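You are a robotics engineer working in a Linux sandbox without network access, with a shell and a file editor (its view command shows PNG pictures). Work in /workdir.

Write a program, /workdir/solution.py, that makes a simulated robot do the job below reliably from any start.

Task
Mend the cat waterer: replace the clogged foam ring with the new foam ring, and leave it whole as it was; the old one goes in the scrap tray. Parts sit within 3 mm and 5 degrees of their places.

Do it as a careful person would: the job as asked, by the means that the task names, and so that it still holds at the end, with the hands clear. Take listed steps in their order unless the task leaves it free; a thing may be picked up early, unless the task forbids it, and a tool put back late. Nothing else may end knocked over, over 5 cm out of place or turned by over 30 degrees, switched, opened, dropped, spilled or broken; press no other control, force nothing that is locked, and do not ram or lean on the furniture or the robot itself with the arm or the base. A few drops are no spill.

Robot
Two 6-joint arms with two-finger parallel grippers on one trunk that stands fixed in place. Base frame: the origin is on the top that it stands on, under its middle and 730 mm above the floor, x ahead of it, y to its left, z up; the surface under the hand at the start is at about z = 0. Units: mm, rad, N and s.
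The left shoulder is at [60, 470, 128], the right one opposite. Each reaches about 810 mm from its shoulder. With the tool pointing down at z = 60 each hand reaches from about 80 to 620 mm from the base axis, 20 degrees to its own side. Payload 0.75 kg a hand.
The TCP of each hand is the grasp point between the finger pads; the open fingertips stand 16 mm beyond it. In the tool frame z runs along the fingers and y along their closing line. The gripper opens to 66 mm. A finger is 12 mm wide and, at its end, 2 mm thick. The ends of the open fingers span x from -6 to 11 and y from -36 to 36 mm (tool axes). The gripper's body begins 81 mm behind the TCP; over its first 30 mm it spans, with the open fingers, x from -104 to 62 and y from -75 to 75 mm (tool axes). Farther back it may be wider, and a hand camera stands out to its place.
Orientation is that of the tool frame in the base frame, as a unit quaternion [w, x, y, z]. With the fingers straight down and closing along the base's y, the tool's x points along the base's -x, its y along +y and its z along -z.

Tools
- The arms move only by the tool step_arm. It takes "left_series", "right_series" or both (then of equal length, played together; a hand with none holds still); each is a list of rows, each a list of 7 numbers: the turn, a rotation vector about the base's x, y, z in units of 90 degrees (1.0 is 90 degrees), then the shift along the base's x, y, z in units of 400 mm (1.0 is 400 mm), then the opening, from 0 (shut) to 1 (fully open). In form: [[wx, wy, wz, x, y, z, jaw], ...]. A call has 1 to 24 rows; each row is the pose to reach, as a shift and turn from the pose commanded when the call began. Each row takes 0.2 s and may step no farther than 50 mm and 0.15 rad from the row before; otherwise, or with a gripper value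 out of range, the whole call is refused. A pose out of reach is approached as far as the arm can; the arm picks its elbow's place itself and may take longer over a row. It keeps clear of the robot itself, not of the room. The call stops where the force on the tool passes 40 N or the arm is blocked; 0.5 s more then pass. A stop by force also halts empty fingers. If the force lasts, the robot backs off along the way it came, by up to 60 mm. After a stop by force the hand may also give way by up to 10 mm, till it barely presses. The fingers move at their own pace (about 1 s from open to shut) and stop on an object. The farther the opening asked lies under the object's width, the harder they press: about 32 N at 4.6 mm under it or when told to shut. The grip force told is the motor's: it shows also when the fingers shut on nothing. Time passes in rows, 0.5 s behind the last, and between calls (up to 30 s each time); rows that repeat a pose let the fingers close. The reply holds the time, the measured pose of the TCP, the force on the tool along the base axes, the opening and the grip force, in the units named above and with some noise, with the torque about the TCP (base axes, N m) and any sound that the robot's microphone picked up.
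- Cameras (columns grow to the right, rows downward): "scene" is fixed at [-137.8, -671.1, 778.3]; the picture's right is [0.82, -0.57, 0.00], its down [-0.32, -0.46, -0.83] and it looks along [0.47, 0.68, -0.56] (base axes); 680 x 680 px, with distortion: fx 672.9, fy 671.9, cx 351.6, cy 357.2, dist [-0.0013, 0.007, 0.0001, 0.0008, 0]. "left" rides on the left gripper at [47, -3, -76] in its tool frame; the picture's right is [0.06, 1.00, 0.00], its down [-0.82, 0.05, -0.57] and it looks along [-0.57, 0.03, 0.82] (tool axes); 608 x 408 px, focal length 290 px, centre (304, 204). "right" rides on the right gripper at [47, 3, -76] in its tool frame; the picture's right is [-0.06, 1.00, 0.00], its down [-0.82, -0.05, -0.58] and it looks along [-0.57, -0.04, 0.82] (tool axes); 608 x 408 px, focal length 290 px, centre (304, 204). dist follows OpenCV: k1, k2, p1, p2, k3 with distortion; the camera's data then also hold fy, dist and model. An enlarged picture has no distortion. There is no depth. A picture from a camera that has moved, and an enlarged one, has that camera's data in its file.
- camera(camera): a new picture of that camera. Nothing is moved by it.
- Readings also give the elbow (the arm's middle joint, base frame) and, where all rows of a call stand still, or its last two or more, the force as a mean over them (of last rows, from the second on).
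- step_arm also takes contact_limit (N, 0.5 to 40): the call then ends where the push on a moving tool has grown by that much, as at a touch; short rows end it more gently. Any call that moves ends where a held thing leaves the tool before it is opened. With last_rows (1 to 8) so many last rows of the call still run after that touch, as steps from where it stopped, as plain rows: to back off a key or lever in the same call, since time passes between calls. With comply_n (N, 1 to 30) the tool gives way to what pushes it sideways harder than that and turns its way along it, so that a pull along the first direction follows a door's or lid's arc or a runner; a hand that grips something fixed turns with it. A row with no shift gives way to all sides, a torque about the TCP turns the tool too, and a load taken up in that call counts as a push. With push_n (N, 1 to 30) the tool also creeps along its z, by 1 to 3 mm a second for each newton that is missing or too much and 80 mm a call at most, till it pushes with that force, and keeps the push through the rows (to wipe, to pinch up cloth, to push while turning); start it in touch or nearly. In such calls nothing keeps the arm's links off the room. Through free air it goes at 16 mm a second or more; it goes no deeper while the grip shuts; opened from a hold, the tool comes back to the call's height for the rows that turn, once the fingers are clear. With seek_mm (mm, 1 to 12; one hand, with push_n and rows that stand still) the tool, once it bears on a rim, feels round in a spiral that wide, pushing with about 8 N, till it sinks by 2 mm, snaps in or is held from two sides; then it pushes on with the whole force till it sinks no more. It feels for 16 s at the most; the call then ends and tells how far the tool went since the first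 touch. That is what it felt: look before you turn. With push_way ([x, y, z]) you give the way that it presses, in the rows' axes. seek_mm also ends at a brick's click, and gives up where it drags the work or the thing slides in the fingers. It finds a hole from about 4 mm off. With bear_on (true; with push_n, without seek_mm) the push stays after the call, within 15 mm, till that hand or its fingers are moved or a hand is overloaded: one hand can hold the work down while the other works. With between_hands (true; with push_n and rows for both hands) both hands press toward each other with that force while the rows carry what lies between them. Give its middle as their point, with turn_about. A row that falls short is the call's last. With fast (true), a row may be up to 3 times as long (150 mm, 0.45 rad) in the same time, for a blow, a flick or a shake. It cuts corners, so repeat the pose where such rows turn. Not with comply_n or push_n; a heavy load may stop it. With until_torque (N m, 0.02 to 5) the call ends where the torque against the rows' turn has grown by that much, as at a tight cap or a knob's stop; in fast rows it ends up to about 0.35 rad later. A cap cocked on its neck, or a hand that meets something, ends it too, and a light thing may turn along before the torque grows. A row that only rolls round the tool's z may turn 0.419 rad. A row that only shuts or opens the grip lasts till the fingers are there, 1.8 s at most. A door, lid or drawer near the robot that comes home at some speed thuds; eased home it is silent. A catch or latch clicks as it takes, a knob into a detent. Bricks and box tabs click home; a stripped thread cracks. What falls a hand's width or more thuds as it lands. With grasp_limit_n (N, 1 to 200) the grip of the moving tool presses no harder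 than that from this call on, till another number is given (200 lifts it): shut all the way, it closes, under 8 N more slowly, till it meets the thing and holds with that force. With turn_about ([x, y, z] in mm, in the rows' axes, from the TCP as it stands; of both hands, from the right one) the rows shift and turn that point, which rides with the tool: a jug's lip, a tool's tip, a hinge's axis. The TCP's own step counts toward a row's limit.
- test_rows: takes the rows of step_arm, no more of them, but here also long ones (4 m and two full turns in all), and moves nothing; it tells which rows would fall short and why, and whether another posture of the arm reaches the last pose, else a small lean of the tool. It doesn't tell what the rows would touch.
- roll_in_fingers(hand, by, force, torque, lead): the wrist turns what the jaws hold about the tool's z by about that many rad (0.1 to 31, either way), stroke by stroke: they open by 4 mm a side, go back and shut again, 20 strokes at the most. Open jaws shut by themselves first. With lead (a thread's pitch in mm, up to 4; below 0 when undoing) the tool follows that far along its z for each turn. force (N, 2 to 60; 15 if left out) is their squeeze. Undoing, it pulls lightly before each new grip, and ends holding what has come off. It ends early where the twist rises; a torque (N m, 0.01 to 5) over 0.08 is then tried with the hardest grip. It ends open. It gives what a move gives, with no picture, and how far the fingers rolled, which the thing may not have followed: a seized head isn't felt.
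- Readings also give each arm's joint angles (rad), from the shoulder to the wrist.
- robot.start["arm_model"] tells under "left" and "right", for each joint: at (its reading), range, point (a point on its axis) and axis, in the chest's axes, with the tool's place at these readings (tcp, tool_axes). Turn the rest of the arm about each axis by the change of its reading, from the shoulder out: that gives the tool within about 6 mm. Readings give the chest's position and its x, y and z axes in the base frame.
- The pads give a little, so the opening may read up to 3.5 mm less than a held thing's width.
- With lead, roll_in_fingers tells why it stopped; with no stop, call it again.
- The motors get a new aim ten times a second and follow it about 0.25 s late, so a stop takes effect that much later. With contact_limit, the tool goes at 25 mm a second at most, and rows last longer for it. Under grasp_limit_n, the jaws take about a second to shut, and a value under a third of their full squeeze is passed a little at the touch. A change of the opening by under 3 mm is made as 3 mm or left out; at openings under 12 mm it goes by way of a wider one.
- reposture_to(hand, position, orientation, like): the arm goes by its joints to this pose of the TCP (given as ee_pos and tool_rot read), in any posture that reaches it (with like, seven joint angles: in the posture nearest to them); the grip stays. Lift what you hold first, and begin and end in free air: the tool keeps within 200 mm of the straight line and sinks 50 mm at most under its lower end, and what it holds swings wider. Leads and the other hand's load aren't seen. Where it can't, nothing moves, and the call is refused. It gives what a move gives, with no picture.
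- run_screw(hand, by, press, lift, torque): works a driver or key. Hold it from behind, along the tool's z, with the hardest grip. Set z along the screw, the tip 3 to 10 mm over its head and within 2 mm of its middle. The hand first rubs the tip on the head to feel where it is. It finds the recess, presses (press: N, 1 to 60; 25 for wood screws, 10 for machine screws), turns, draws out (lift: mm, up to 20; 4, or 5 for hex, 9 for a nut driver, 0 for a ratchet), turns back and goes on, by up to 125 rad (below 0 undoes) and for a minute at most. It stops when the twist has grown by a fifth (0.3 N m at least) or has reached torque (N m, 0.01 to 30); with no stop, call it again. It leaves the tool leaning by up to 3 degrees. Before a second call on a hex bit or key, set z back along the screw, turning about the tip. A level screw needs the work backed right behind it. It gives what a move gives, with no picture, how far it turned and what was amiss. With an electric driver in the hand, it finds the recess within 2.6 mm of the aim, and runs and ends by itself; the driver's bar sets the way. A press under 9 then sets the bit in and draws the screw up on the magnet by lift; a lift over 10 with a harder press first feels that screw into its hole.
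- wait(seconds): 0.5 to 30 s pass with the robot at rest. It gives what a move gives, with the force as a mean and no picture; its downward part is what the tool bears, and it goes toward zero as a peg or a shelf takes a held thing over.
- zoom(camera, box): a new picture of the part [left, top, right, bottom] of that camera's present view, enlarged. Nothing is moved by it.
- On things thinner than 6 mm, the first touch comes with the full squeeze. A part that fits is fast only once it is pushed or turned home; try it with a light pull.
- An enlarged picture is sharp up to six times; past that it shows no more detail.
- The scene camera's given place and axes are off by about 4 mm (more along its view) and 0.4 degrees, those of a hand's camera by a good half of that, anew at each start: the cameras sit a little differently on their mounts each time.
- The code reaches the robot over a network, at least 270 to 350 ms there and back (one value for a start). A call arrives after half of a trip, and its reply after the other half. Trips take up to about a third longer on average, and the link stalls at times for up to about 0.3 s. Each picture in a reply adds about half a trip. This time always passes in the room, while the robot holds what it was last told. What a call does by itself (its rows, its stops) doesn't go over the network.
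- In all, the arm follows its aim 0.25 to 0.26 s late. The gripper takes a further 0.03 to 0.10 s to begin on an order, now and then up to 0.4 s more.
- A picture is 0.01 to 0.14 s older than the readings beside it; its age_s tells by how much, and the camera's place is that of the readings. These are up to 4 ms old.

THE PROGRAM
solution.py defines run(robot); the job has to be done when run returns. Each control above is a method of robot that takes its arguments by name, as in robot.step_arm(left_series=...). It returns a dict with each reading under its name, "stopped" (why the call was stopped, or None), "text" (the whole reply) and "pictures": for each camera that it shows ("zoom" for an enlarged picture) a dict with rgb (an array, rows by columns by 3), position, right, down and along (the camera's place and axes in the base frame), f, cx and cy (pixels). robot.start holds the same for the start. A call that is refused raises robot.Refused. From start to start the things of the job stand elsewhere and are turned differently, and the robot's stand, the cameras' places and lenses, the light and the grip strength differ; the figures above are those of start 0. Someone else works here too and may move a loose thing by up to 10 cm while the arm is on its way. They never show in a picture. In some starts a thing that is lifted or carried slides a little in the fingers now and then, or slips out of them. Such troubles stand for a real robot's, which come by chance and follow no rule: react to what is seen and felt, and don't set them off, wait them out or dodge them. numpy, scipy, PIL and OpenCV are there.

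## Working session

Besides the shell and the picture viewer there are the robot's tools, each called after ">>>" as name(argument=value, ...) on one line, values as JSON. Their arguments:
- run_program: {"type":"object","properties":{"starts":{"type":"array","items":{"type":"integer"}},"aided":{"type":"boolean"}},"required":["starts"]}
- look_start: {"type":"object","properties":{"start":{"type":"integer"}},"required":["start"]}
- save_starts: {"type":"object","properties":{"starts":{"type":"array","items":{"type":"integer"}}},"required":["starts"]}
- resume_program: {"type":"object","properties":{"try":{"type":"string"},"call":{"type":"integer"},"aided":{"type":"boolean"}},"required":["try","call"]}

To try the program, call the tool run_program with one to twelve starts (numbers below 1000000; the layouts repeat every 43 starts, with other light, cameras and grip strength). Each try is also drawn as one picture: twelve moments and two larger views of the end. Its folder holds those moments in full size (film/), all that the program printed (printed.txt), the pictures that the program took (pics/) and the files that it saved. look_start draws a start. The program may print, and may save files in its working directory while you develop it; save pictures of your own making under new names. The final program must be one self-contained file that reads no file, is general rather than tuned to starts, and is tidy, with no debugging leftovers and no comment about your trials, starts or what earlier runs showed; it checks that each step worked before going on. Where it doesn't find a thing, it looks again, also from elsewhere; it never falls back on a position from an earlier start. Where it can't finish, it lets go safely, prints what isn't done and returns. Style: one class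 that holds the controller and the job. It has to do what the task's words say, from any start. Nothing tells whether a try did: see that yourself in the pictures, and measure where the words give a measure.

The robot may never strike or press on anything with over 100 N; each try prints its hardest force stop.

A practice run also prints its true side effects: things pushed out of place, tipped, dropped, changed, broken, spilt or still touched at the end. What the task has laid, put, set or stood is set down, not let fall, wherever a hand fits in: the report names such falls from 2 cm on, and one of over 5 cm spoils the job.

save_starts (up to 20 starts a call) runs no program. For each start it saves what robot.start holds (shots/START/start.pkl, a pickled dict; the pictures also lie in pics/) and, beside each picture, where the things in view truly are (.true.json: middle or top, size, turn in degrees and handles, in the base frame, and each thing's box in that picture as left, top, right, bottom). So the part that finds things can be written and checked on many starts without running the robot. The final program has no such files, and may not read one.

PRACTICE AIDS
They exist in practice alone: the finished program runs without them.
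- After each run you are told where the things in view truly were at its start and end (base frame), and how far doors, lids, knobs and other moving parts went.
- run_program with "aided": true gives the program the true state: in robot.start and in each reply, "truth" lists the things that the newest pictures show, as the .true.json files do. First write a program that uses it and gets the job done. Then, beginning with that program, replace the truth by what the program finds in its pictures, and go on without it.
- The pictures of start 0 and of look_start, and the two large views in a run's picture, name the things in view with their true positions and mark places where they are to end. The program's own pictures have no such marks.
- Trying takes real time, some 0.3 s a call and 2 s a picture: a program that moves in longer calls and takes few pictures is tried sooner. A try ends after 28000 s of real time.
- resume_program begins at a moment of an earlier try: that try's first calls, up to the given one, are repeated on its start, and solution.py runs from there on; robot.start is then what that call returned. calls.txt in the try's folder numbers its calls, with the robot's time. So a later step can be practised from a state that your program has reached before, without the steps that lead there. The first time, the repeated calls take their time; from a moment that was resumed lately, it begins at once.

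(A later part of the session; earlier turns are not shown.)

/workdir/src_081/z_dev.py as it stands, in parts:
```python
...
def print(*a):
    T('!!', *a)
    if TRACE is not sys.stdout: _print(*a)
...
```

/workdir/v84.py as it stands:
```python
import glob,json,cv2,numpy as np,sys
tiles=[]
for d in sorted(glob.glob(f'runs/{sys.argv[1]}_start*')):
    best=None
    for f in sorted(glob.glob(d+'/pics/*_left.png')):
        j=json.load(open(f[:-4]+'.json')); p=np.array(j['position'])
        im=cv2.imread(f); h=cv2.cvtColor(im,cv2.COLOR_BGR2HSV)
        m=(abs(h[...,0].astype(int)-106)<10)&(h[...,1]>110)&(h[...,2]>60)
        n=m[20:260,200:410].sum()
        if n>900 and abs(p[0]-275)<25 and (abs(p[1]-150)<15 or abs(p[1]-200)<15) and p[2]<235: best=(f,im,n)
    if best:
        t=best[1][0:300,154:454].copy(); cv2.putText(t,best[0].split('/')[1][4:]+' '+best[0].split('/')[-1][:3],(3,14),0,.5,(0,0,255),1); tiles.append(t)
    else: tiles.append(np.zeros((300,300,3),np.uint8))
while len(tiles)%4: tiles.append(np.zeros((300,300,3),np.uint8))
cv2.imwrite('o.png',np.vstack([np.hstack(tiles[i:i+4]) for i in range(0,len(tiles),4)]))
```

>>> run_program(starts=[173,174,175,176,177,178,179,180,181,182,183,184])

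```text
start 173: the program ran to its end; ended at 606 s after 285 calls; force stops 0; side effects: none; picture: runs/085_start173/film.png
truly, at the start (base frame, mm): new foam ring middle [261.0, -11.0, 25.0], turned -179.0 degrees; filter tray middle [360.0, 200.0, 77.0], turned -90.0 degrees; carbon filter middle [360.0, 200.0, 77.0], turned -90.0 degrees; steel top middle [360.0, 200.0, 91.0], turned -90.0 degrees; riser tube middle [360.0, 200.0, 90.0], turned -90.0 degrees; flower spout middle [360.0, 200.0, 131.0], turned -90.0 degrees; scrap top [310.0, 470.0, 13.0], turned -90.0 degrees; scrap tray middle [310.0, 470.0, 22.0], turned -90.0 degrees; red shorts middle [304.0, -379.0, 34.0], its own corners (two of the hem, then the upper outer ends) [[258.0, -369.0, 1.0], [267.0, -498.0, 1.0], [371.0, -497.0, 5.0], [397.0, -349.0, 2.0]], the middle of its top edge [324.0, -455.0, 1.0], 18% lying open; waterer basin middle [360.0, 200.0, 44.0], turned -90.0 degrees; grey project board middle [360.0, 200.0, 5.0], turned -90.0 degrees; address label middle [240.0, 710.0, 77.0], turned -90.0 degrees; label feeder middle [266.0, 710.0, 40.0], turned -90.0 degrees; toy fish middle [97.0, 665.0, 13.0], turned -5.0 degrees
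truly, at the end (base frame, mm): filter tray middle [360.0, 201.0, 77.0], turned -90.0 degrees; carbon filter middle [360.0, 200.0, 77.0], turned -90.0 degrees; steel top middle [361.0, 200.0, 91.0], turned -90.0 degrees; flower spout middle [360.0, 200.0, 131.0], turned -90.0 degrees; clogged foam ring middle [311.0, 471.0, 29.0], turned -90.0 degrees; scrap top [310.0, 470.0, 13.0], turned -90.0 degrees; scrap tray middle [310.0, 470.0, 22.0], turned -90.0 degrees; red shorts middle [304.0, -379.0, 34.0], its own corners (two of the hem, then the upper outer ends) [[258.0, -369.0, 1.0], [267.0, -498.0, 1.0], [371.0, -497.0, 5.0], [397.0, -349.0, 2.0]], the middle of its top edge [324.0, -455.0, 1.0], 18% lying open; waterer basin middle [360.0, 200.0, 44.0], turned -90.0 degrees; grey project board middle [360.0, 200.0, 5.0], turned -90.0 degrees; label feeder middle [266.0, 710.0, 40.0], turned -90.0 degrees; toy fish middle [97.0, 665.0, 13.0], turned -5.0 degrees
The waterer is mended.

start 174: the program ran to its end; ended at 669 s after 319 calls; force stops 0; side effects: none; picture: runs/085_start174/film.png
truly, at the start (base frame, mm): new foam ring middle [229.0, -66.0, 25.0], turned 131.0 degrees; filter tray middle [360.0, 150.0, 77.0], turned -90.0 degrees; carbon filter middle [360.0, 150.0, 77.0], turned -90.0 degrees; steel top middle [360.0, 150.0, 91.0], turned -90.0 degrees; riser tube middle [360.0, 150.0, 90.0], turned -90.0 degrees; flower spout middle [360.0, 150.0, 131.0], turned -90.0 degrees; scrap top [310.0, 420.0, 13.0], turned -90.0 degrees; red shorts middle [304.0, -429.0, 34.0], its own corners (two of the hem, then the upper outer ends) [[258.0, -419.0, 1.0], [267.0, -548.0, 1.0], [371.0, -547.0, 5.0], [397.0,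 -399.0, 2.0]], the middle of its top edge [324.0, -505.0, 1.0], 18% lying open; waterer basin middle [360.0, 150.0, 44.0], turned -90.0 degrees; scrap tray middle [310.0, 420.0, 22.0], turned -90.0 degrees; grey project board middle [360.0, 150.0, 5.0], turned -90.0 degrees
truly, at the end (base frame, mm): filter tray middle [360.0, 150.0, 77.0], turned -90.0 degrees; carbon filter middle [362.0, 150.0, 77.0], turned -90.0 degrees; steel top middle [362.0, 150.0, 91.0], turned -90.0 degrees; riser tube middle [360.0, 150.0, 90.0], turned -90.0 degrees; flower spout middle [360.0, 150.0, 131.0], turned -90.0 degrees; clogged foam ring middle [312.0, 418.0, 29.0], turned -91.0 degrees; scrap top [310.0, 420.0, 13.0], turned -90.0 degrees; red shorts middle [304.0, -429.0, 34.0], its own corners (two of the hem, then the upper outer ends) [[258.0, -419.0, 1.0], [267.0, -548.0, 1.0], [371.0, -547.0, 5.0], [397.0, -399.0, 2.0]], the middle of its top edge [324.0, -505.0, 1.0], 18% lying open; waterer basin middle [360.0, 150.0, 44.0], turned -90.0 degrees; scrap tray middle [310.0, 420.0, 22.0], turned -90.0 degrees; grey project board middle [360.0, 150.0, 5.0], turned -90.0 degrees
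truly, parts that move: small brown carton back wall turns from 90 (shut) to 0 (open) degrees: 178 at the start, 178 to 178 on the way, 178 at the end
The waterer is mended.

start 175: the program ran to its end; ended at 681 s after 317 calls; force stops 0; side effects: none; picture: runs/085_start175/film.png
truly, at the start (base frame, mm): new foam ring middle [230.0, -92.0, 25.0], turned 138.0 degrees; filter tray middle [360.0, 150.0, 77.0], turned -90.0 degrees; carbon filter middle [360.0, 150.0, 77.0], turned -90.0 degrees; steel top middle [360.0, 150.0, 91.0], turned -90.0 degrees; riser tube middle [360.0, 150.0, 90.0], turned -90.0 degrees; flower spout middle [360.0, 150.0, 131.0], turned -90.0 degrees; scrap top [310.0, 420.0, 13.0], turned -90.0 degrees; scrap tray middle [310.0, 420.0, 22.0], turned -90.0 degrees; red shorts middle [304.0, -429.0, 34.0], its own corners (two of the hem, then the upper outer ends) [[258.0, -419.0, 1.0], [267.0, -548.0, 1.0], [371.0, -547.0, 5.0], [397.0, -399.0, 2.0]], the middle of its top edge [324.0, -505.0, 1.0], 18% lying open; address label middle [240.0, 660.0, 77.0], turned -90.0 degrees; label feeder middle [266.0, 660.0, 40.0], turned -90.0 degrees; waterer basin middle [360.0, 150.0, 44.0], turned -90.0 degrees; toy fish middle [97.0, 615.0, 13.0], turned -5.0 degrees; grey project board middle [360.0, 150.0, 5.0], turned -90.0 degrees; treat box middle [98.0, 705.0, 18.0], turned -87.0 degrees
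truly, at the end (base frame, mm): filter tray middle [360.0, 150.0, 77.0], turned -90.0 degrees; carbon filter middle [359.0, 150.0, 77.0], turned -90.0 degrees; steel top middle [360.0, 150.0, 91.0], turned -90.0 degrees; flower spout middle [360.0, 150.0, 131.0], turned -90.0 degrees; clogged foam ring middle [312.0, 419.0, 29.0], turned -90.0 degrees; scrap top [310.0, 420.0, 13.0], turned -90.0 degrees; scrap tray middle [310.0, 420.0, 22.0], turned -90.0 degrees; red shorts middle [304.0, -429.0, 34.0], its own corners (two of the hem, then the upper outer ends) [[258.0, -419.0, 1.0], [267.0, -548.0, 1.0], [371.0, -547.0, 5.0], [397.0, -399.0, 2.0]], the middle of its top edge [324.0, -505.0, 1.0], 18% lying open; address label middle [240.0, 660.0, 77.0], turned -90.0 degrees; label feeder middle [266.0, 660.0, 40.0], turned -90.0 degrees; waterer basin middle [360.0, 150.0, 44.0], turned -90.0 degrees; grey project board middle [360.0, 150.0, 5.0], turned -90.0 degrees; toy fish middle [97.0, 615.0, 13.0], turned -5.0 degrees; treat box middle [98.0, 705.0, 18.0], turned -87.0 degrees
The new foam ring slipped from the fingers.
The waterer is mended.

start 176: the program ran to its end; ended at 647 s after 315 calls; force stops 0; side effects: none; picture: runs/085_start176/film.png
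truly, at the start (base frame, mm): new foam ring middle [247.0, 18.0, 25.0], turned 178.0 degrees; filter tray middle [360.0, 150.0, 77.0], turned -90.0 degrees; carbon filter middle [360.0, 150.0, 77.0], turned -90.0 degrees; steel top middle [360.0, 150.0, 91.0], turned -90.0 degrees; riser tube middle [360.0, 150.0, 90.0], turned -90.0 degrees; flower spout middle [360.0, 150.0, 131.0], turned -90.0 degrees; scrap top [310.0, 420.0, 13.0], turned -90.0 degrees; red shorts middle [304.0, -429.0, 34.0], its own corners (two of the hem, then the upper outer ends) [[258.0, -419.0, 1.0], [267.0, -548.0, 1.0], [371.0, -547.0, 5.0], [397.0, -399.0, 2.0]], the middle of its top edge [324.0, -505.0, 1.0], 18% lying open; waterer basin middle [360.0, 150.0, 44.0], turned -90.0 degrees; scrap tray middle [310.0, 420.0, 22.0], turned -90.0 degrees; grey project board middle [360.0, 150.0, 5.0], turned -90.0 degrees
truly, at the end (base frame, mm): filter tray middle [361.0, 150.0, 77.0], turned -90.0 degrees; carbon filter middle [361.0, 151.0, 77.0], turned -91.0 degrees; steel top middle [362.0, 150.0, 91.0], turned -90.0 degrees; flower spout middle [360.0, 150.0, 131.0], turned -90.0 degrees; clogged foam ring middle [311.0, 417.0, 29.0], turned -91.0 degrees; scrap top [310.0, 420.0, 13.0], turned -90.0 degrees; red shorts middle [304.0, -429.0, 34.0], its own corners (two of the hem, then the upper outer ends) [[258.0, -419.0, 1.0], [267.0, -548.0, 1.0], [371.0, -547.0, 5.0], [397.0, -399.0, 2.0]], the middle of its top edge [324.0, -505.0, 1.0], 18% lying open; waterer basin middle [360.0, 150.0, 44.0], turned -90.0 degrees; scrap tray middle [310.0, 420.0, 22.0], turned -90.0 degrees; grey project board middle [360.0, 150.0, 5.0], turned -90.0 degrees
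truly, parts that move: small brown carton back top flap turns from 90 (shut) to 0 (open) degrees: 0 at the start, 0 to 0 on the way, 0 at the end; small brown carton back wall turns from 90 (shut) to 0 (open) degrees: 178 at the start, 178 to 178 on the way, 178 at the end
The waterer is mended.

start 177: the program ran to its end; ended at 713 s after 333 calls; force stops 0; side effects: none; picture: runs/085_start177/film.png
truly, at the start (base frame, mm): new foam ring middle [232.0, -107.0, 25.0], turned 72.0 degrees; filter tray middle [360.0, 150.0, 77.0], turned -90.0 degrees; steel top middle [360.0, 150.0, 91.0], turned -90.0 degrees; riser tube middle [360.0, 150.0, 90.0], turned -90.0 degrees; flower spout middle [360.0, 150.0, 131.0], turned -90.0 degrees; scrap top [310.0, 420.0, 13.0], turned -90.0 degrees; red shorts middle [304.0, -429.0, 34.0], its own corners (two of the hem, then the upper outer ends) [[258.0, -419.0, 1.0], [267.0, -548.0, 1.0], [371.0, -547.0, 5.0], [397.0, -399.0, 2.0]], the middle of its top edge [324.0, -505.0, 1.0], 18% lying open; scrap tray middle [310.0, 420.0, 22.0], turned -90.0 degrees; address label middle [240.0, 660.0, 77.0], turned -90.0 degrees; label feeder middle [266.0, 660.0, 40.0], turned -90.0 degrees; waterer basin middle [360.0, 150.0, 44.0], turned -90.0 degrees; grey project board middle [360.0, 150.0, 5.0], turned -90.0 degrees; toy fish middle [97.0, 615.0, 13.0], turned -5.0 degrees
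truly, at the end (base frame, mm): filter tray middle [359.0, 151.0, 77.0], turned -90.0 degrees; carbon filter middle [359.0, 151.0, 77.0], turned -90.0 degrees; steel top middle [360.0, 150.0, 91.0], turned -90.0 degrees; flower spout middle [360.0, 151.0, 131.0], turned -90.0 degrees; clogged foam ring middle [312.0, 418.0, 29.0], turned -91.0 degrees; scrap top [310.0, 420.0, 13.0], turned -90.0 degrees; red shorts middle [304.0, -429.0, 34.0], its own corners (two of the hem, then the upper outer ends) [[258.0, -419.0, 1.0], [267.0, -548.0, 1.0], [371.0, -547.0, 5.0], [397.0, -399.0, 2.0]], the middle of its top edge [324.0, -505.0, 1.0], 18% lying open; scrap tray middle [310.0, 420.0, 22.0], turned -90.0 degrees; address label middle [240.0, 660.0, 77.0], turned -90.0 degrees; label feeder middle [266.0, 660.0, 40.0], turned -90.0 degrees; waterer basin middle [360.0, 151.0, 44.0], turned -90.0 degrees; grey project board middle [360.0, 150.0, 5.0], turned -90.0 degrees; toy fish middle [97.0, 615.0, 13.0], turned -5.0 degrees
The new foam ring is no longer where it was.
The waterer is mended.

start 178: the program ran to its end; ended at 661 s after 314 calls; force stops 0; side effects: none; picture: runs/085_start178/film.png
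truly, at the start (base frame, mm): new foam ring middle [287.0, -36.0, 25.0], turned 100.0 degrees; filter tray middle [360.0, 200.0, 77.0], turned -90.0 degrees; carbon filter middle [360.0, 200.0, 77.0], turned -90.0 degrees; steel top middle [360.0, 200.0, 91.0], turned -90.0 degrees; riser tube middle [360.0, 200.0, 90.0], turned -90.0 degrees; flower spout middle [360.0, 200.0, 131.0], turned -90.0 degrees; scrap top [310.0, 470.0, 13.0], turned -90.0 degrees; scrap tray middle [310.0, 470.0, 22.0], turned -90.0 degrees; red shorts middle [304.0, -379.0, 34.0], its own corners (two of the hem, then the upper outer ends) [[258.0, -369.0, 1.0], [267.0, -498.0, 1.0], [371.0, -497.0, 5.0], [397.0, -349.0, 2.0]], the middle of its top edge [324.0, -455.0, 1.0], 18% lying open; waterer basin middle [360.0, 200.0, 44.0], turned -90.0 degrees; grey project board middle [360.0, 200.0, 5.0], turned -90.0 degrees; address label middle [240.0, 710.0, 77.0], turned -90.0 degrees; label feeder middle [266.0, 710.0, 40.0], turned -90.0 degrees; cat waterer leaflet middle [657.0, 200.0, 133.0], turned -90.0 degrees; toy fish middle [97.0, 665.0, 13.0], turned -5.0 degrees
truly, at the end (base frame, mm): filter tray middle [359.0, 201.0, 77.0], turned -90.0 degrees; carbon filter middle [360.0, 201.0, 77.0], turned -90.0 degrees; steel top middle [361.0, 201.0, 91.0], turned -90.0 degrees; flower spout middle [359.0, 201.0, 131.0], turned -90.0 degrees; clogged foam ring middle [310.0, 472.0, 29.0], turned -93.0 degrees; scrap top [310.0, 470.0, 13.0], turned -90.0 degrees; scrap tray middle [310.0, 470.0, 22.0], turned -90.0 degrees; red shorts middle [304.0, -379.0, 34.0], its own corners (two of the hem, then the upper outer ends) [[258.0, -369.0, 1.0], [267.0, -498.0, 1.0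], [371.0, -497.0, 5.0], [397.0, -349.0, 2.0]], the middle of its top edge [324.0, -455.0, 1.0], 18% lying open; waterer basin middle [359.0, 201.0, 44.0], turned -90.0 degrees; grey project board middle [360.0, 200.0, 5.0], turned -90.0 degrees; address label middle [240.0, 710.0, 77.0], turned -90.0 degrees; label feeder middle [266.0, 710.0, 40.0], turned -90.0 degrees; cat waterer leaflet middle [657.0, 200.0, 133.0], turned -90.0 degrees; toy fish middle [97.0, 665.0, 13.0], turned -5.0 degrees
The filter tray slipped from the fingers.
The waterer is mended.

start 179: the program ran to its end; ended at 620 s after 286 calls; force stops 0; side effects: none; picture: runs/085_start179/film.png
truly, at the start (base frame, mm): new foam ring middle [245.0, -12.0, 25.0], turned -108.0 degrees; filter tray middle [360.0, 150.0, 77.0], turned -90.0 degrees; carbon filter middle [360.0, 150.0, 77.0], turned -90.0 degrees; steel top middle [360.0, 150.0, 91.0], turned -90.0 degrees; riser tube middle [360.0, 150.0, 90.0], turned -90.0 degrees; flower spout middle [360.0, 150.0, 131.0], turned -90.0 degrees; scrap top [310.0, 420.0, 13.0], turned -90.0 degrees; red shorts middle [304.0, -429.0, 34.0], its own corners (two of the hem, then the upper outer ends) [[258.0, -419.0, 1.0], [267.0, -548.0, 1.0], [371.0, -547.0, 5.0], [397.0, -399.0, 2.0]], the middle of its top edge [324.0, -505.0, 1.0], 18% lying open; scrap tray middle [310.0, 420.0, 22.0], turned -90.0 degrees; address label middle [240.0, 660.0, 77.0], turned -90.0 degrees; waterer basin middle [360.0, 150.0, 44.0], turned -90.0 degrees; label feeder middle [266.0, 660.0, 40.0], turned -90.0 degrees; grey project board middle [360.0, 150.0, 5.0], turned -90.0 degrees; toy fish middle [97.0, 615.0, 13.0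], turned -5.0 degrees
truly, at the end (base frame, mm): filter tray middle [360.0, 151.0, 77.0], turned -90.0 degrees; carbon filter middle [360.0, 151.0, 77.0], turned -90.0 degrees; steel top middle [361.0, 151.0, 91.0], turned -90.0 degrees; flower spout middle [360.0, 151.0, 131.0], turned -90.0 degrees; clogged foam ring middle [312.0, 421.0, 29.0], turned -89.0 degrees; scrap top [310.0, 420.0, 13.0], turned -90.0 degrees; red shorts middle [304.0, -429.0, 34.0], its own corners (two of the hem, then the upper outer ends) [[258.0, -419.0, 1.0], [267.0, -548.0, 1.0], [371.0, -547.0, 5.0], [397.0, -399.0, 2.0]], the middle of its top edge [324.0, -505.0, 1.0], 18% lying open; scrap tray middle [310.0, 420.0, 22.0], turned -90.0 degrees; waterer basin middle [360.0, 151.0, 44.0], turned -90.0 degrees; address label middle [240.0, 660.0, 77.0], turned -90.0 degrees; grey project board middle [360.0, 150.0, 5.0], turned -90.0 degrees; label feeder middle [266.0, 660.0, 40.0], turned -90.0 degrees
The waterer is mended.

start 180: the program ran to its end; ended at 672 s after 312 calls; force stops 0; side effects: none; picture: runs/085_start180/film.png
truly, at the start (base frame, mm): new foam ring middle [281.0, -93.0, 25.0], turned -105.0 degrees; filter tray middle [360.0, 150.0, 77.0], turned -90.0 degrees; carbon filter middle [360.0, 150.0, 77.0], turned -90.0 degrees; steel top middle [360.0, 150.0, 91.0], turned -90.0 degrees; riser tube middle [360.0, 150.0, 90.0], turned -90.0 degrees; flower spout middle [360.0, 150.0, 131.0], turned -90.0 degrees; scrap top [310.0, 420.0, 13.0], turned -90.0 degrees; red shorts middle [304.0, -429.0, 34.0], its own corners (two of the hem, then the upper outer ends) [[258.0, -419.0, 1.0], [267.0, -548.0, 1.0],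 [371.0, -547.0, 5.0], [397.0, -399.0, 2.0]], the middle of its top edge [324.0, -505.0, 1.0], 18% lying open; scrap tray middle [310.0, 420.0, 22.0], turned -90.0 degrees; waterer basin middle [360.0, 150.0, 44.0], turned -90.0 degrees; grey project board middle [360.0, 150.0, 5.0], turned -90.0 degrees; address label middle [240.0, 660.0, 77.0], turned -90.0 degrees; label feeder middle [266.0, 660.0, 40.0], turned -90.0 degrees; toy fish middle [97.0, 615.0, 13.0], turned -5.0 degrees
truly, at the end (base frame, mm): filter tray middle [361.0, 152.0, 77.0], turned -90.0 degrees; carbon filter middle [361.0, 151.0, 77.0], turned -90.0 degrees; steel top middle [362.0, 150.0, 91.0], turned -90.0 degrees; flower spout middle [361.0, 151.0, 131.0], turned -90.0 degrees; clogged foam ring middle [311.0, 420.0, 29.0], turned -93.0 degrees; scrap top [310.0, 420.0, 13.0], turned -90.0 degrees; red shorts middle [304.0, -429.0, 34.0], its own corners (two of the hem, then the upper outer ends) [[258.0, -419.0, 1.0], [267.0, -548.0, 1.0], [371.0, -547.0, 5.0], [397.0, -399.0, 2.0]], the middle of its top edge [324.0, -505.0, 1.0], 18% lying open; scrap tray middle [310.0, 420.0, 22.0], turned -90.0 degrees; waterer basin middle [361.0, 151.0, 44.0], turned -90.0 degrees; grey project board middle [360.0, 150.0, 5.0], turned -90.0 degrees; label feeder middle [266.0, 660.0, 40.0], turned -90.0 degrees
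The new foam ring is no longer where it was.
The waterer is mended.

start 181: the program ran to its end; ended at 694 s after 323 calls; force stops 0; side effects: none; picture: runs/085_start181/film.png
truly, at the start (base frame, mm): new foam ring middle [262.0, -53.0, 25.0], turned -179.0 degrees; filter tray middle [360.0, 150.0, 77.0], turned -90.0 degrees; carbon filter middle [360.0, 150.0, 77.0], turned -90.0 degrees; steel top middle [360.0, 150.0, 91.0], turned -90.0 degrees; riser tube middle [360.0, 150.0, 90.0], turned -90.0 degrees; flower spout middle [360.0, 150.0, 131.0], turned -90.0 degrees; scrap top [310.0, 420.0, 13.0], turned -90.0 degrees; scrap tray middle [310.0, 420.0, 22.0], turned -90.0 degrees; waterer basin middle [360.0, 150.0, 44.0], turned -90.0 degrees; red shorts middle [304.0, -429.0, 34.0], its own corners (two of the hem, then the upper outer ends) [[258.0, -419.0, 1.0], [267.0, -548.0, 1.0], [371.0, -547.0, 5.0], [397.0, -399.0, 2.0]], the middle of its top edge [324.0, -505.0, 1.0], 18% lying open; grey project board middle [360.0, 150.0, 5.0], turned -90.0 degrees; address label middle [240.0, 660.0, 77.0], turned -90.0 degrees; cat waterer leaflet middle [657.0, 150.0, 133.0], turned -90.0 degrees; label feeder middle [266.0, 660.0, 40.0], turned -90.0 degrees
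truly, at the end (base frame, mm): filter tray middle [361.0, 151.0, 77.0], turned -90.0 degrees; carbon filter middle [362.0, 151.0, 77.0], turned -90.0 degrees; steel top middle [362.0, 151.0, 91.0], turned -90.0 degrees; flower spout middle [361.0, 151.0, 131.0], turned -90.0 degrees; clogged foam ring middle [313.0, 420.0, 29.0], turned -101.0 degrees; scrap top [310.0, 420.0, 13.0], turned -90.0 degrees; scrap tray middle [310.0, 420.0, 22.0], turned -90.0 degrees; red shorts middle [304.0, -429.0, 34.0], its own corners (two of the hem, then the upper outer ends) [[258.0, -419.0, 1.0], [267.0, -548.0, 1.0], [371.0, -547.0, 5.0], [397.0, -399.0, 2.0]], the middle of its top edge [324.0, -505.0, 1.0], 18% lying open; waterer basin middle [361.0, 151.0, 44.0], turned -91.0 degrees; grey project board middle [360.0, 150.0, 5.0], turned -90.0 degrees; cat waterer leaflet middle [657.0, 150.0, 133.0], turned -90.0 degrees; address label middle [240.0, 660.0, 77.0], turned -90.0 degrees; label feeder middle [266.0, 660.0, 40.0], turned -90.0 degrees
truly, parts that move: small brown carton back top flap turns from 90 (shut) to 0 (open) degrees: 0 at the start, 0 to 0 on the way, 0 at the end; small brown carton right wall turns from 90 (shut) to 0 (open) degrees: 2 at the start, 2 to 2 on the way, 2 at the end; small brown carton right top flap turns from 90 (shut) to 0 (open) degrees: -0 at the start, -0 to -0 on the way, -0 at the end
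The clogged foam ring slipped from the fingers.
The waterer is mended.

start 182: the program ran to its end; ended at 644 s after 299 calls; force stops 0; side effects: none; picture: runs/085_start182/film.png
truly, at the start (base frame, mm): new foam ring middle [248.0, -3.0, 25.0], turned 36.0 degrees; filter tray middle [360.0, 200.0, 77.0], turned -90.0 degrees; carbon filter middle [360.0, 200.0, 77.0], turned -90.0 degrees; steel top middle [360.0, 200.0, 91.0], turned -90.0 degrees; riser tube middle [360.0, 200.0, 90.0], turned -90.0 degrees; flower spout middle [360.0, 200.0, 131.0], turned -90.0 degrees; scrap top [310.0, 470.0, 13.0], turned -90.0 degrees; red shorts middle [304.0, -379.0, 34.0], its own corners (two of the hem, then the upper outer ends) [[258.0, -369.0, 1.0], [267.0, -498.0, 1.0], [371.0, -497.0, 5.0], [397.0, -349.0, 2.0]], the middle of its top edge [324.0, -455.0, 1.0], 18% lying open; scrap tray middle [310.0, 470.0, 22.0], turned -90.0 degrees; waterer basin middle [360.0, 200.0, 44.0], turned -90.0 degrees; grey project board middle [360.0, 200.0, 5.0], turned -90.0 degrees; address label middle [240.0, 710.0, 77.0], turned -90.0 degrees
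truly, at the end (base frame, mm): filter tray middle [363.0, 200.0, 77.0], turned -90.0 degrees; carbon filter middle [362.0, 201.0, 77.0], turned -90.0 degrees; steel top middle [363.0, 201.0, 91.0], turned -90.0 degrees; flower spout middle [362.0, 200.0, 131.0], turned -90.0 degrees; clogged foam ring middle [312.0, 468.0, 29.0], turned -92.0 degrees; scrap top [310.0, 470.0, 13.0], turned -90.0 degrees; red shorts middle [304.0, -379.0, 34.0], its own corners (two of the hem, then the upper outer ends) [[258.0, -369.0, 1.0], [267.0, -498.0, 1.0], [371.0, -497.0, 5.0], [397.0, -349.0, 2.0]], the middle of its top edge [324.0, -455.0, 1.0], 18% lying open; scrap tray middle [310.0, 470.0, 22.0], turned -90.0 degrees; waterer basin middle [362.0, 200.0, 44.0], turned -92.0 degrees; grey project board middle [360.0, 200.0, 5.0], turned -90.0 degrees; address label middle [240.0, 710.0, 77.0], turned -90.0 degrees
The waterer is mended.

start 183: the program ran to its end; ended at 686 s after 322 calls; force stops 0; side effects: none; picture: runs/085_start183/film.png
truly, at the start (base frame, mm): new foam ring middle [256.0, -46.0, 25.0], turned 41.0 degrees; filter tray middle [360.0, 200.0, 77.0], turned -90.0 degrees; carbon filter middle [360.0, 200.0, 77.0], turned -90.0 degrees; steel top middle [360.0, 200.0, 91.0], turned -90.0 degrees; riser tube middle [360.0, 200.0, 90.0], turned -90.0 degrees; flower spout middle [360.0, 200.0, 131.0], turned -90.0 degrees; scrap top [310.0, 470.0, 13.0], turned -90.0 degrees; scrap tray middle [310.0, 470.0, 22.0], turned -90.0 degrees; waterer basin middle [360.0, 200.0, 44.0], turned -90.0 degrees; red shorts middle [304.0, -379.0, 34.0], its own corners (two of the hem, then the upper outer ends) [[258.0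, -369.0, 1.0], [267.0, -498.0, 1.0], [371.0, -497.0, 5.0], [397.0, -349.0, 2.0]], the middle of its top edge [324.0, -455.0, 1.0], 18% lying open; grey project board middle [360.0, 200.0, 5.0], turned -90.0 degrees; address label middle [240.0, 710.0, 77.0], turned -90.0 degrees; cat waterer leaflet middle [657.0, 200.0, 133.0], turned -90.0 degrees; label feeder middle [266.0, 710.0, 40.0], turned -90.0 degrees
truly, at the end (base frame, mm): filter tray middle [361.0, 201.0, 77.0], turned -90.0 degrees; carbon filter middle [361.0, 201.0, 77.0], turned -90.0 degrees; steel top middle [361.0, 200.0, 91.0], turned -90.0 degrees; flower spout middle [361.0, 200.0, 131.0], turned -90.0 degrees; clogged foam ring middle [313.0, 470.0, 29.0], turned -98.0 degrees; scrap top [310.0, 470.0, 13.0], turned -90.0 degrees; waterer basin middle [361.0, 200.0, 44.0], turned -91.0 degrees; scrap tray middle [310.0, 470.0, 22.0], turned -90.0 degrees; red shorts middle [304.0, -379.0, 34.0], its own corners (two of the hem, then the upper outer ends) [[258.0, -369.0, 1.0], [267.0, -498.0, 1.0], [371.0, -497.0, 5.0], [397.0, -349.0, 2.0]], the middle of its top edge [324.0, -455.0, 1.0], 18% lying open; grey project board middle [360.0, 200.0, 5.0], turned -90.0 degrees; cat waterer leaflet middle [657.0, 200.0, 133.0], turned -90.0 degrees; address label middle [240.0, 710.0, 77.0], turned -90.0 degrees; label feeder middle [266.0, 710.0, 40.0], turned -90.0 degrees
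The clogged foam ring slipped from the fingers.
The waterer is mended.

start 184: the program ran to its end; ended at 666 s after 311 calls; force stops 0; side effects: none; picture: runs/085_start184/film.png
truly, at the start (base frame, mm): new foam ring middle [218.0, -67.0, 25.0], turned -110.0 degrees; filter tray middle [360.0, 150.0, 77.0], turned -90.0 degrees; carbon filter middle [360.0, 150.0, 77.0], turned -90.0 degrees; steel top middle [360.0, 150.0, 91.0], turned -90.0 degrees; riser tube middle [360.0, 150.0, 90.0], turned -90.0 degrees; flower spout middle [360.0, 150.0, 131.0], turned -90.0 degrees; scrap top [310.0, 420.0, 13.0], turned -90.0 degrees; red shorts middle [304.0, -429.0, 34.0], its own corners (two of the hem, then the upper outer ends) [[258.0, -419.0, 1.0], [267.0, -548.0, 1.0], [371.0, -547.0, 5.0], [397.0, -399.0, 2.0]], the middle of its top edge [324.0, -505.0, 1.0], 18% lying open; waterer basin middle [360.0, 150.0, 44.0], turned -90.0 degrees; scrap tray middle [310.0, 420.0, 22.0], turned -90.0 degrees; grey project board middle [360.0, 150.0, 5.0], turned -90.0 degrees
truly, at the end (base frame, mm): filter tray middle [359.0, 151.0, 77.0], turned -90.0 degrees; carbon filter middle [358.0, 150.0, 77.0], turned -90.0 degrees; steel top middle [359.0, 150.0, 91.0], turned -90.0 degrees; flower spout middle [359.0, 151.0, 131.0], turned -90.0 degrees; clogged foam ring middle [311.0, 415.0, 29.0], turned -91.0 degrees; scrap top [310.0, 420.0, 13.0], turned -90.0 degrees; red shorts middle [304.0, -429.0, 34.0], its own corners (two of the hem, then the upper outer ends) [[258.0, -419.0, 1.0], [267.0, -548.0, 1.0], [371.0, -547.0, 5.0], [397.0, -399.0, 2.0]], the middle of its top edge [324.0, -505.0, 1.0], 18% lying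 open; waterer basin middle [359.0, 151.0, 44.0], turned -90.0 degrees; scrap tray middle [310.0, 420.0, 22.0], turned -90.0 degrees; grey project board middle [360.0, 150.0, 5.0], turned -90.0 degrees
The waterer is mended.
```

```bash
cd /workdir && python3 v84.py 085 && cmp solution.py runs/085_start184/solution.py && echo same && cp solution.py final_085.py
```

```text
same
```

View /workdir/o.png

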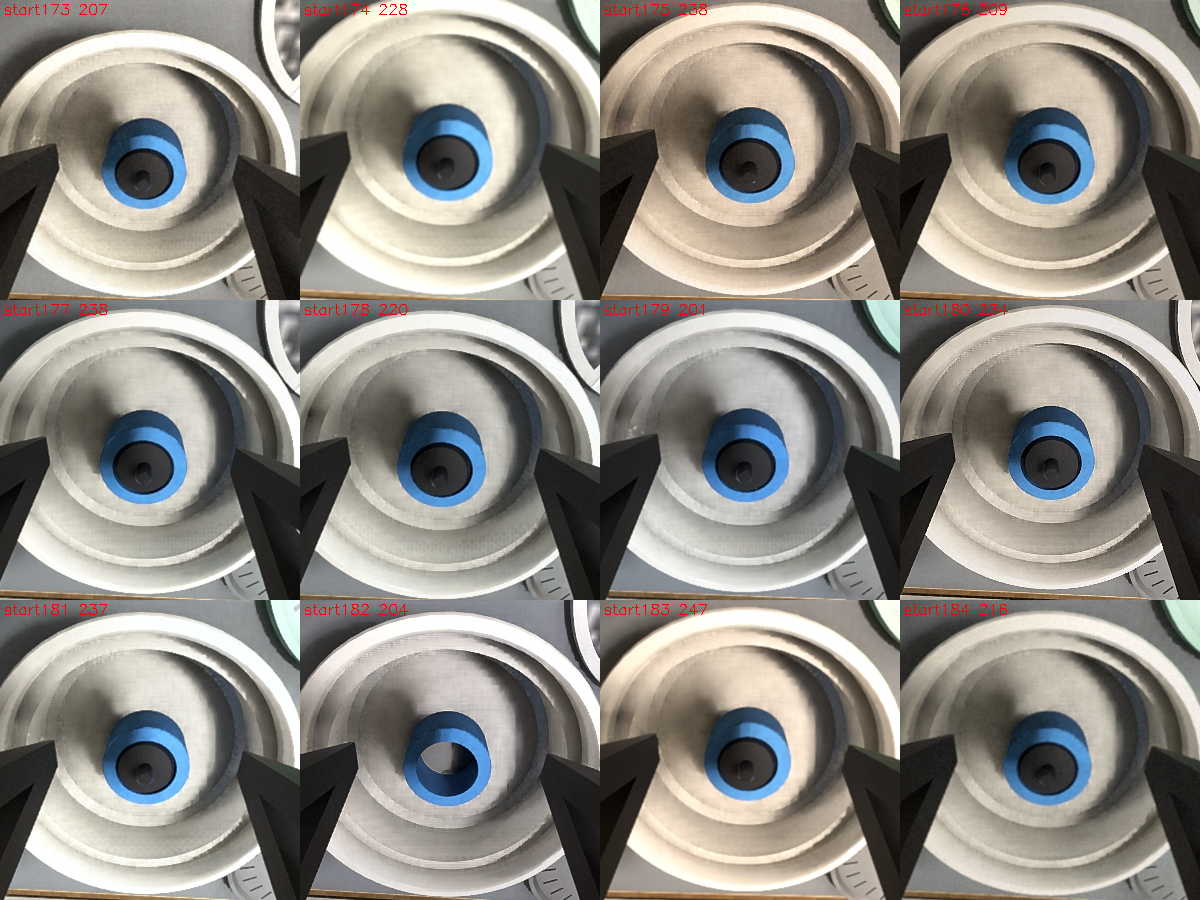

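```bash
cd /workdir && python3 - <<'E'
import glob,cv2,numpy as np
fs=[f for f in sorted(glob.glob('runs/085_start182/pics/*_left.png')) if 140<int(f.split('/')[-1][:3])<240]
print([f.split('/')[-1][:3] for f in fs])
t=[]
for f in fs[:20]:
    im=cv2.resize(cv2.imread(f),(380,255),interpolation=cv2.INTER_AREA); cv2.putText(im,f.split('/')[-1][:3],(3,14),0,.5,(0,255,255),1); t.append(im)
while len(t)%4: t.append(t[0]*0)
cv2.imwrite('o.png',np.vstack([np.hstack(t[i:i+4]) for i in range(0,len(t),4)]))
E
```

```text
['142', '149', '156', '158', '160', '162', '171', '176', '178', '181', '183', '185', '193', '204', '206', '208', '217', '239']
```

View /workdir/o.png

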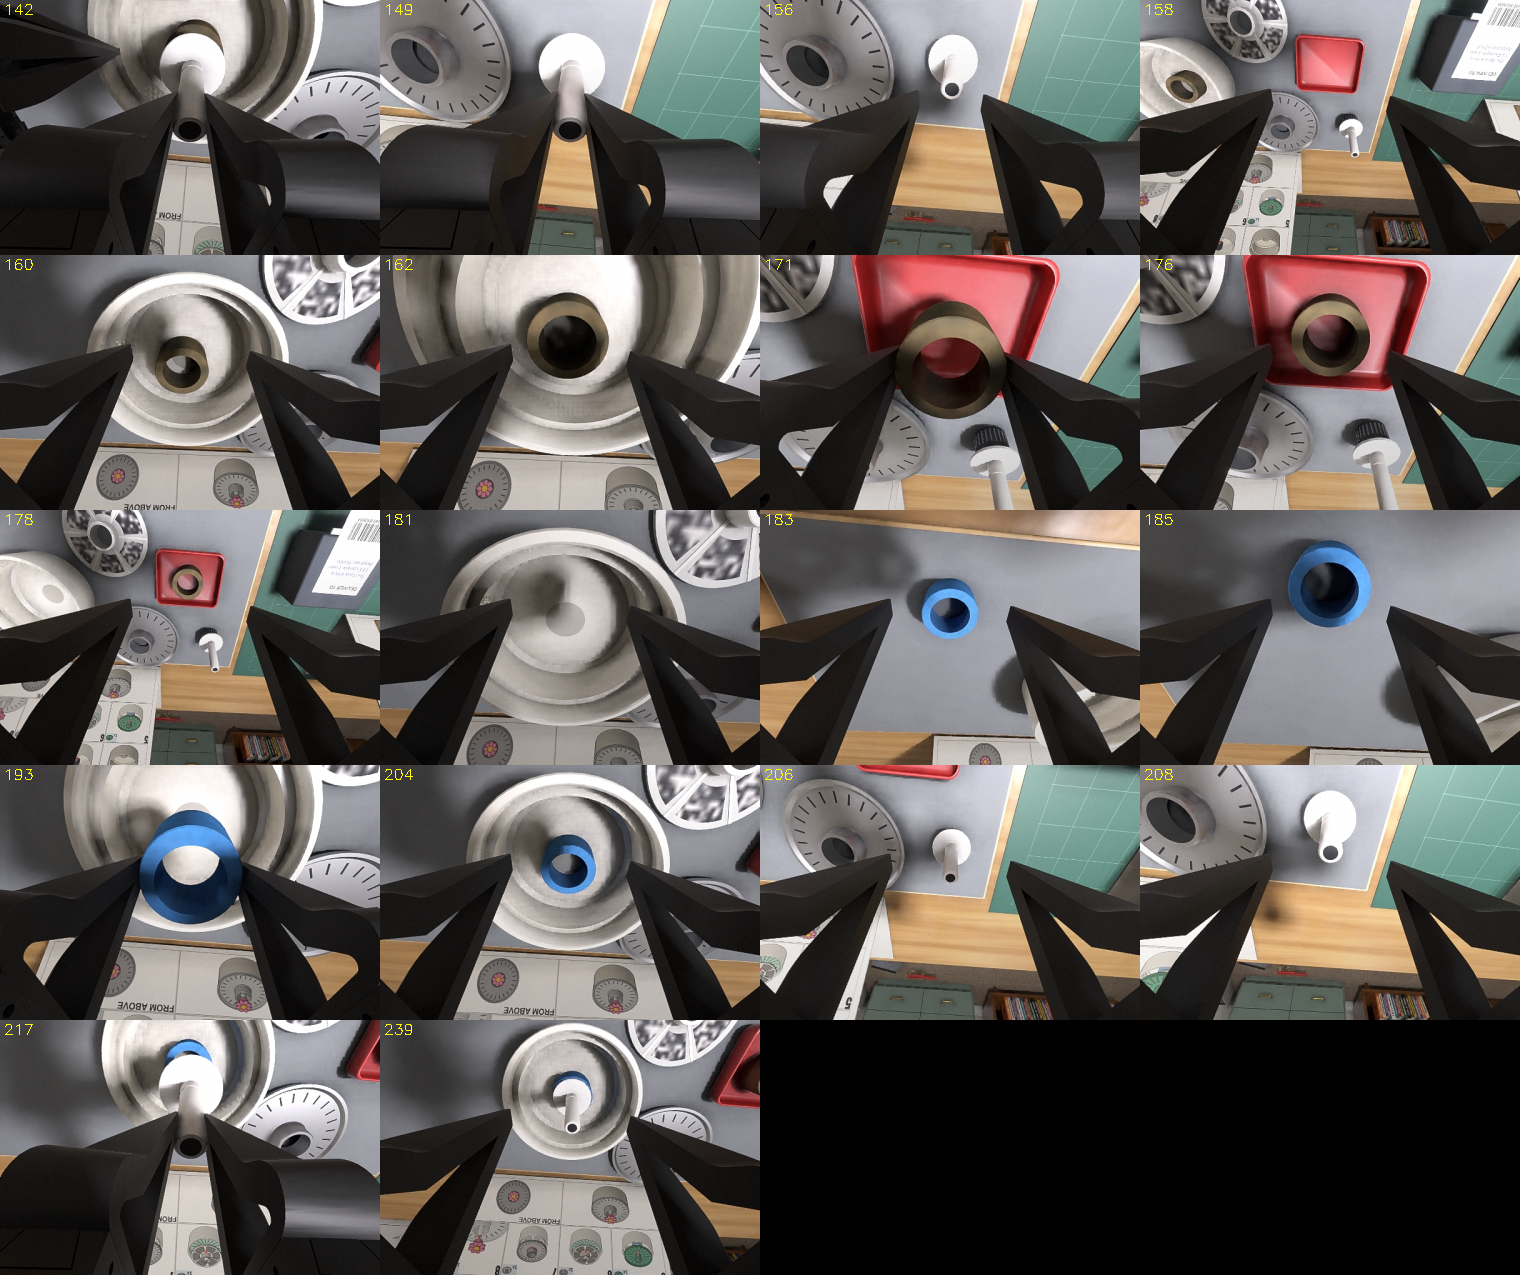

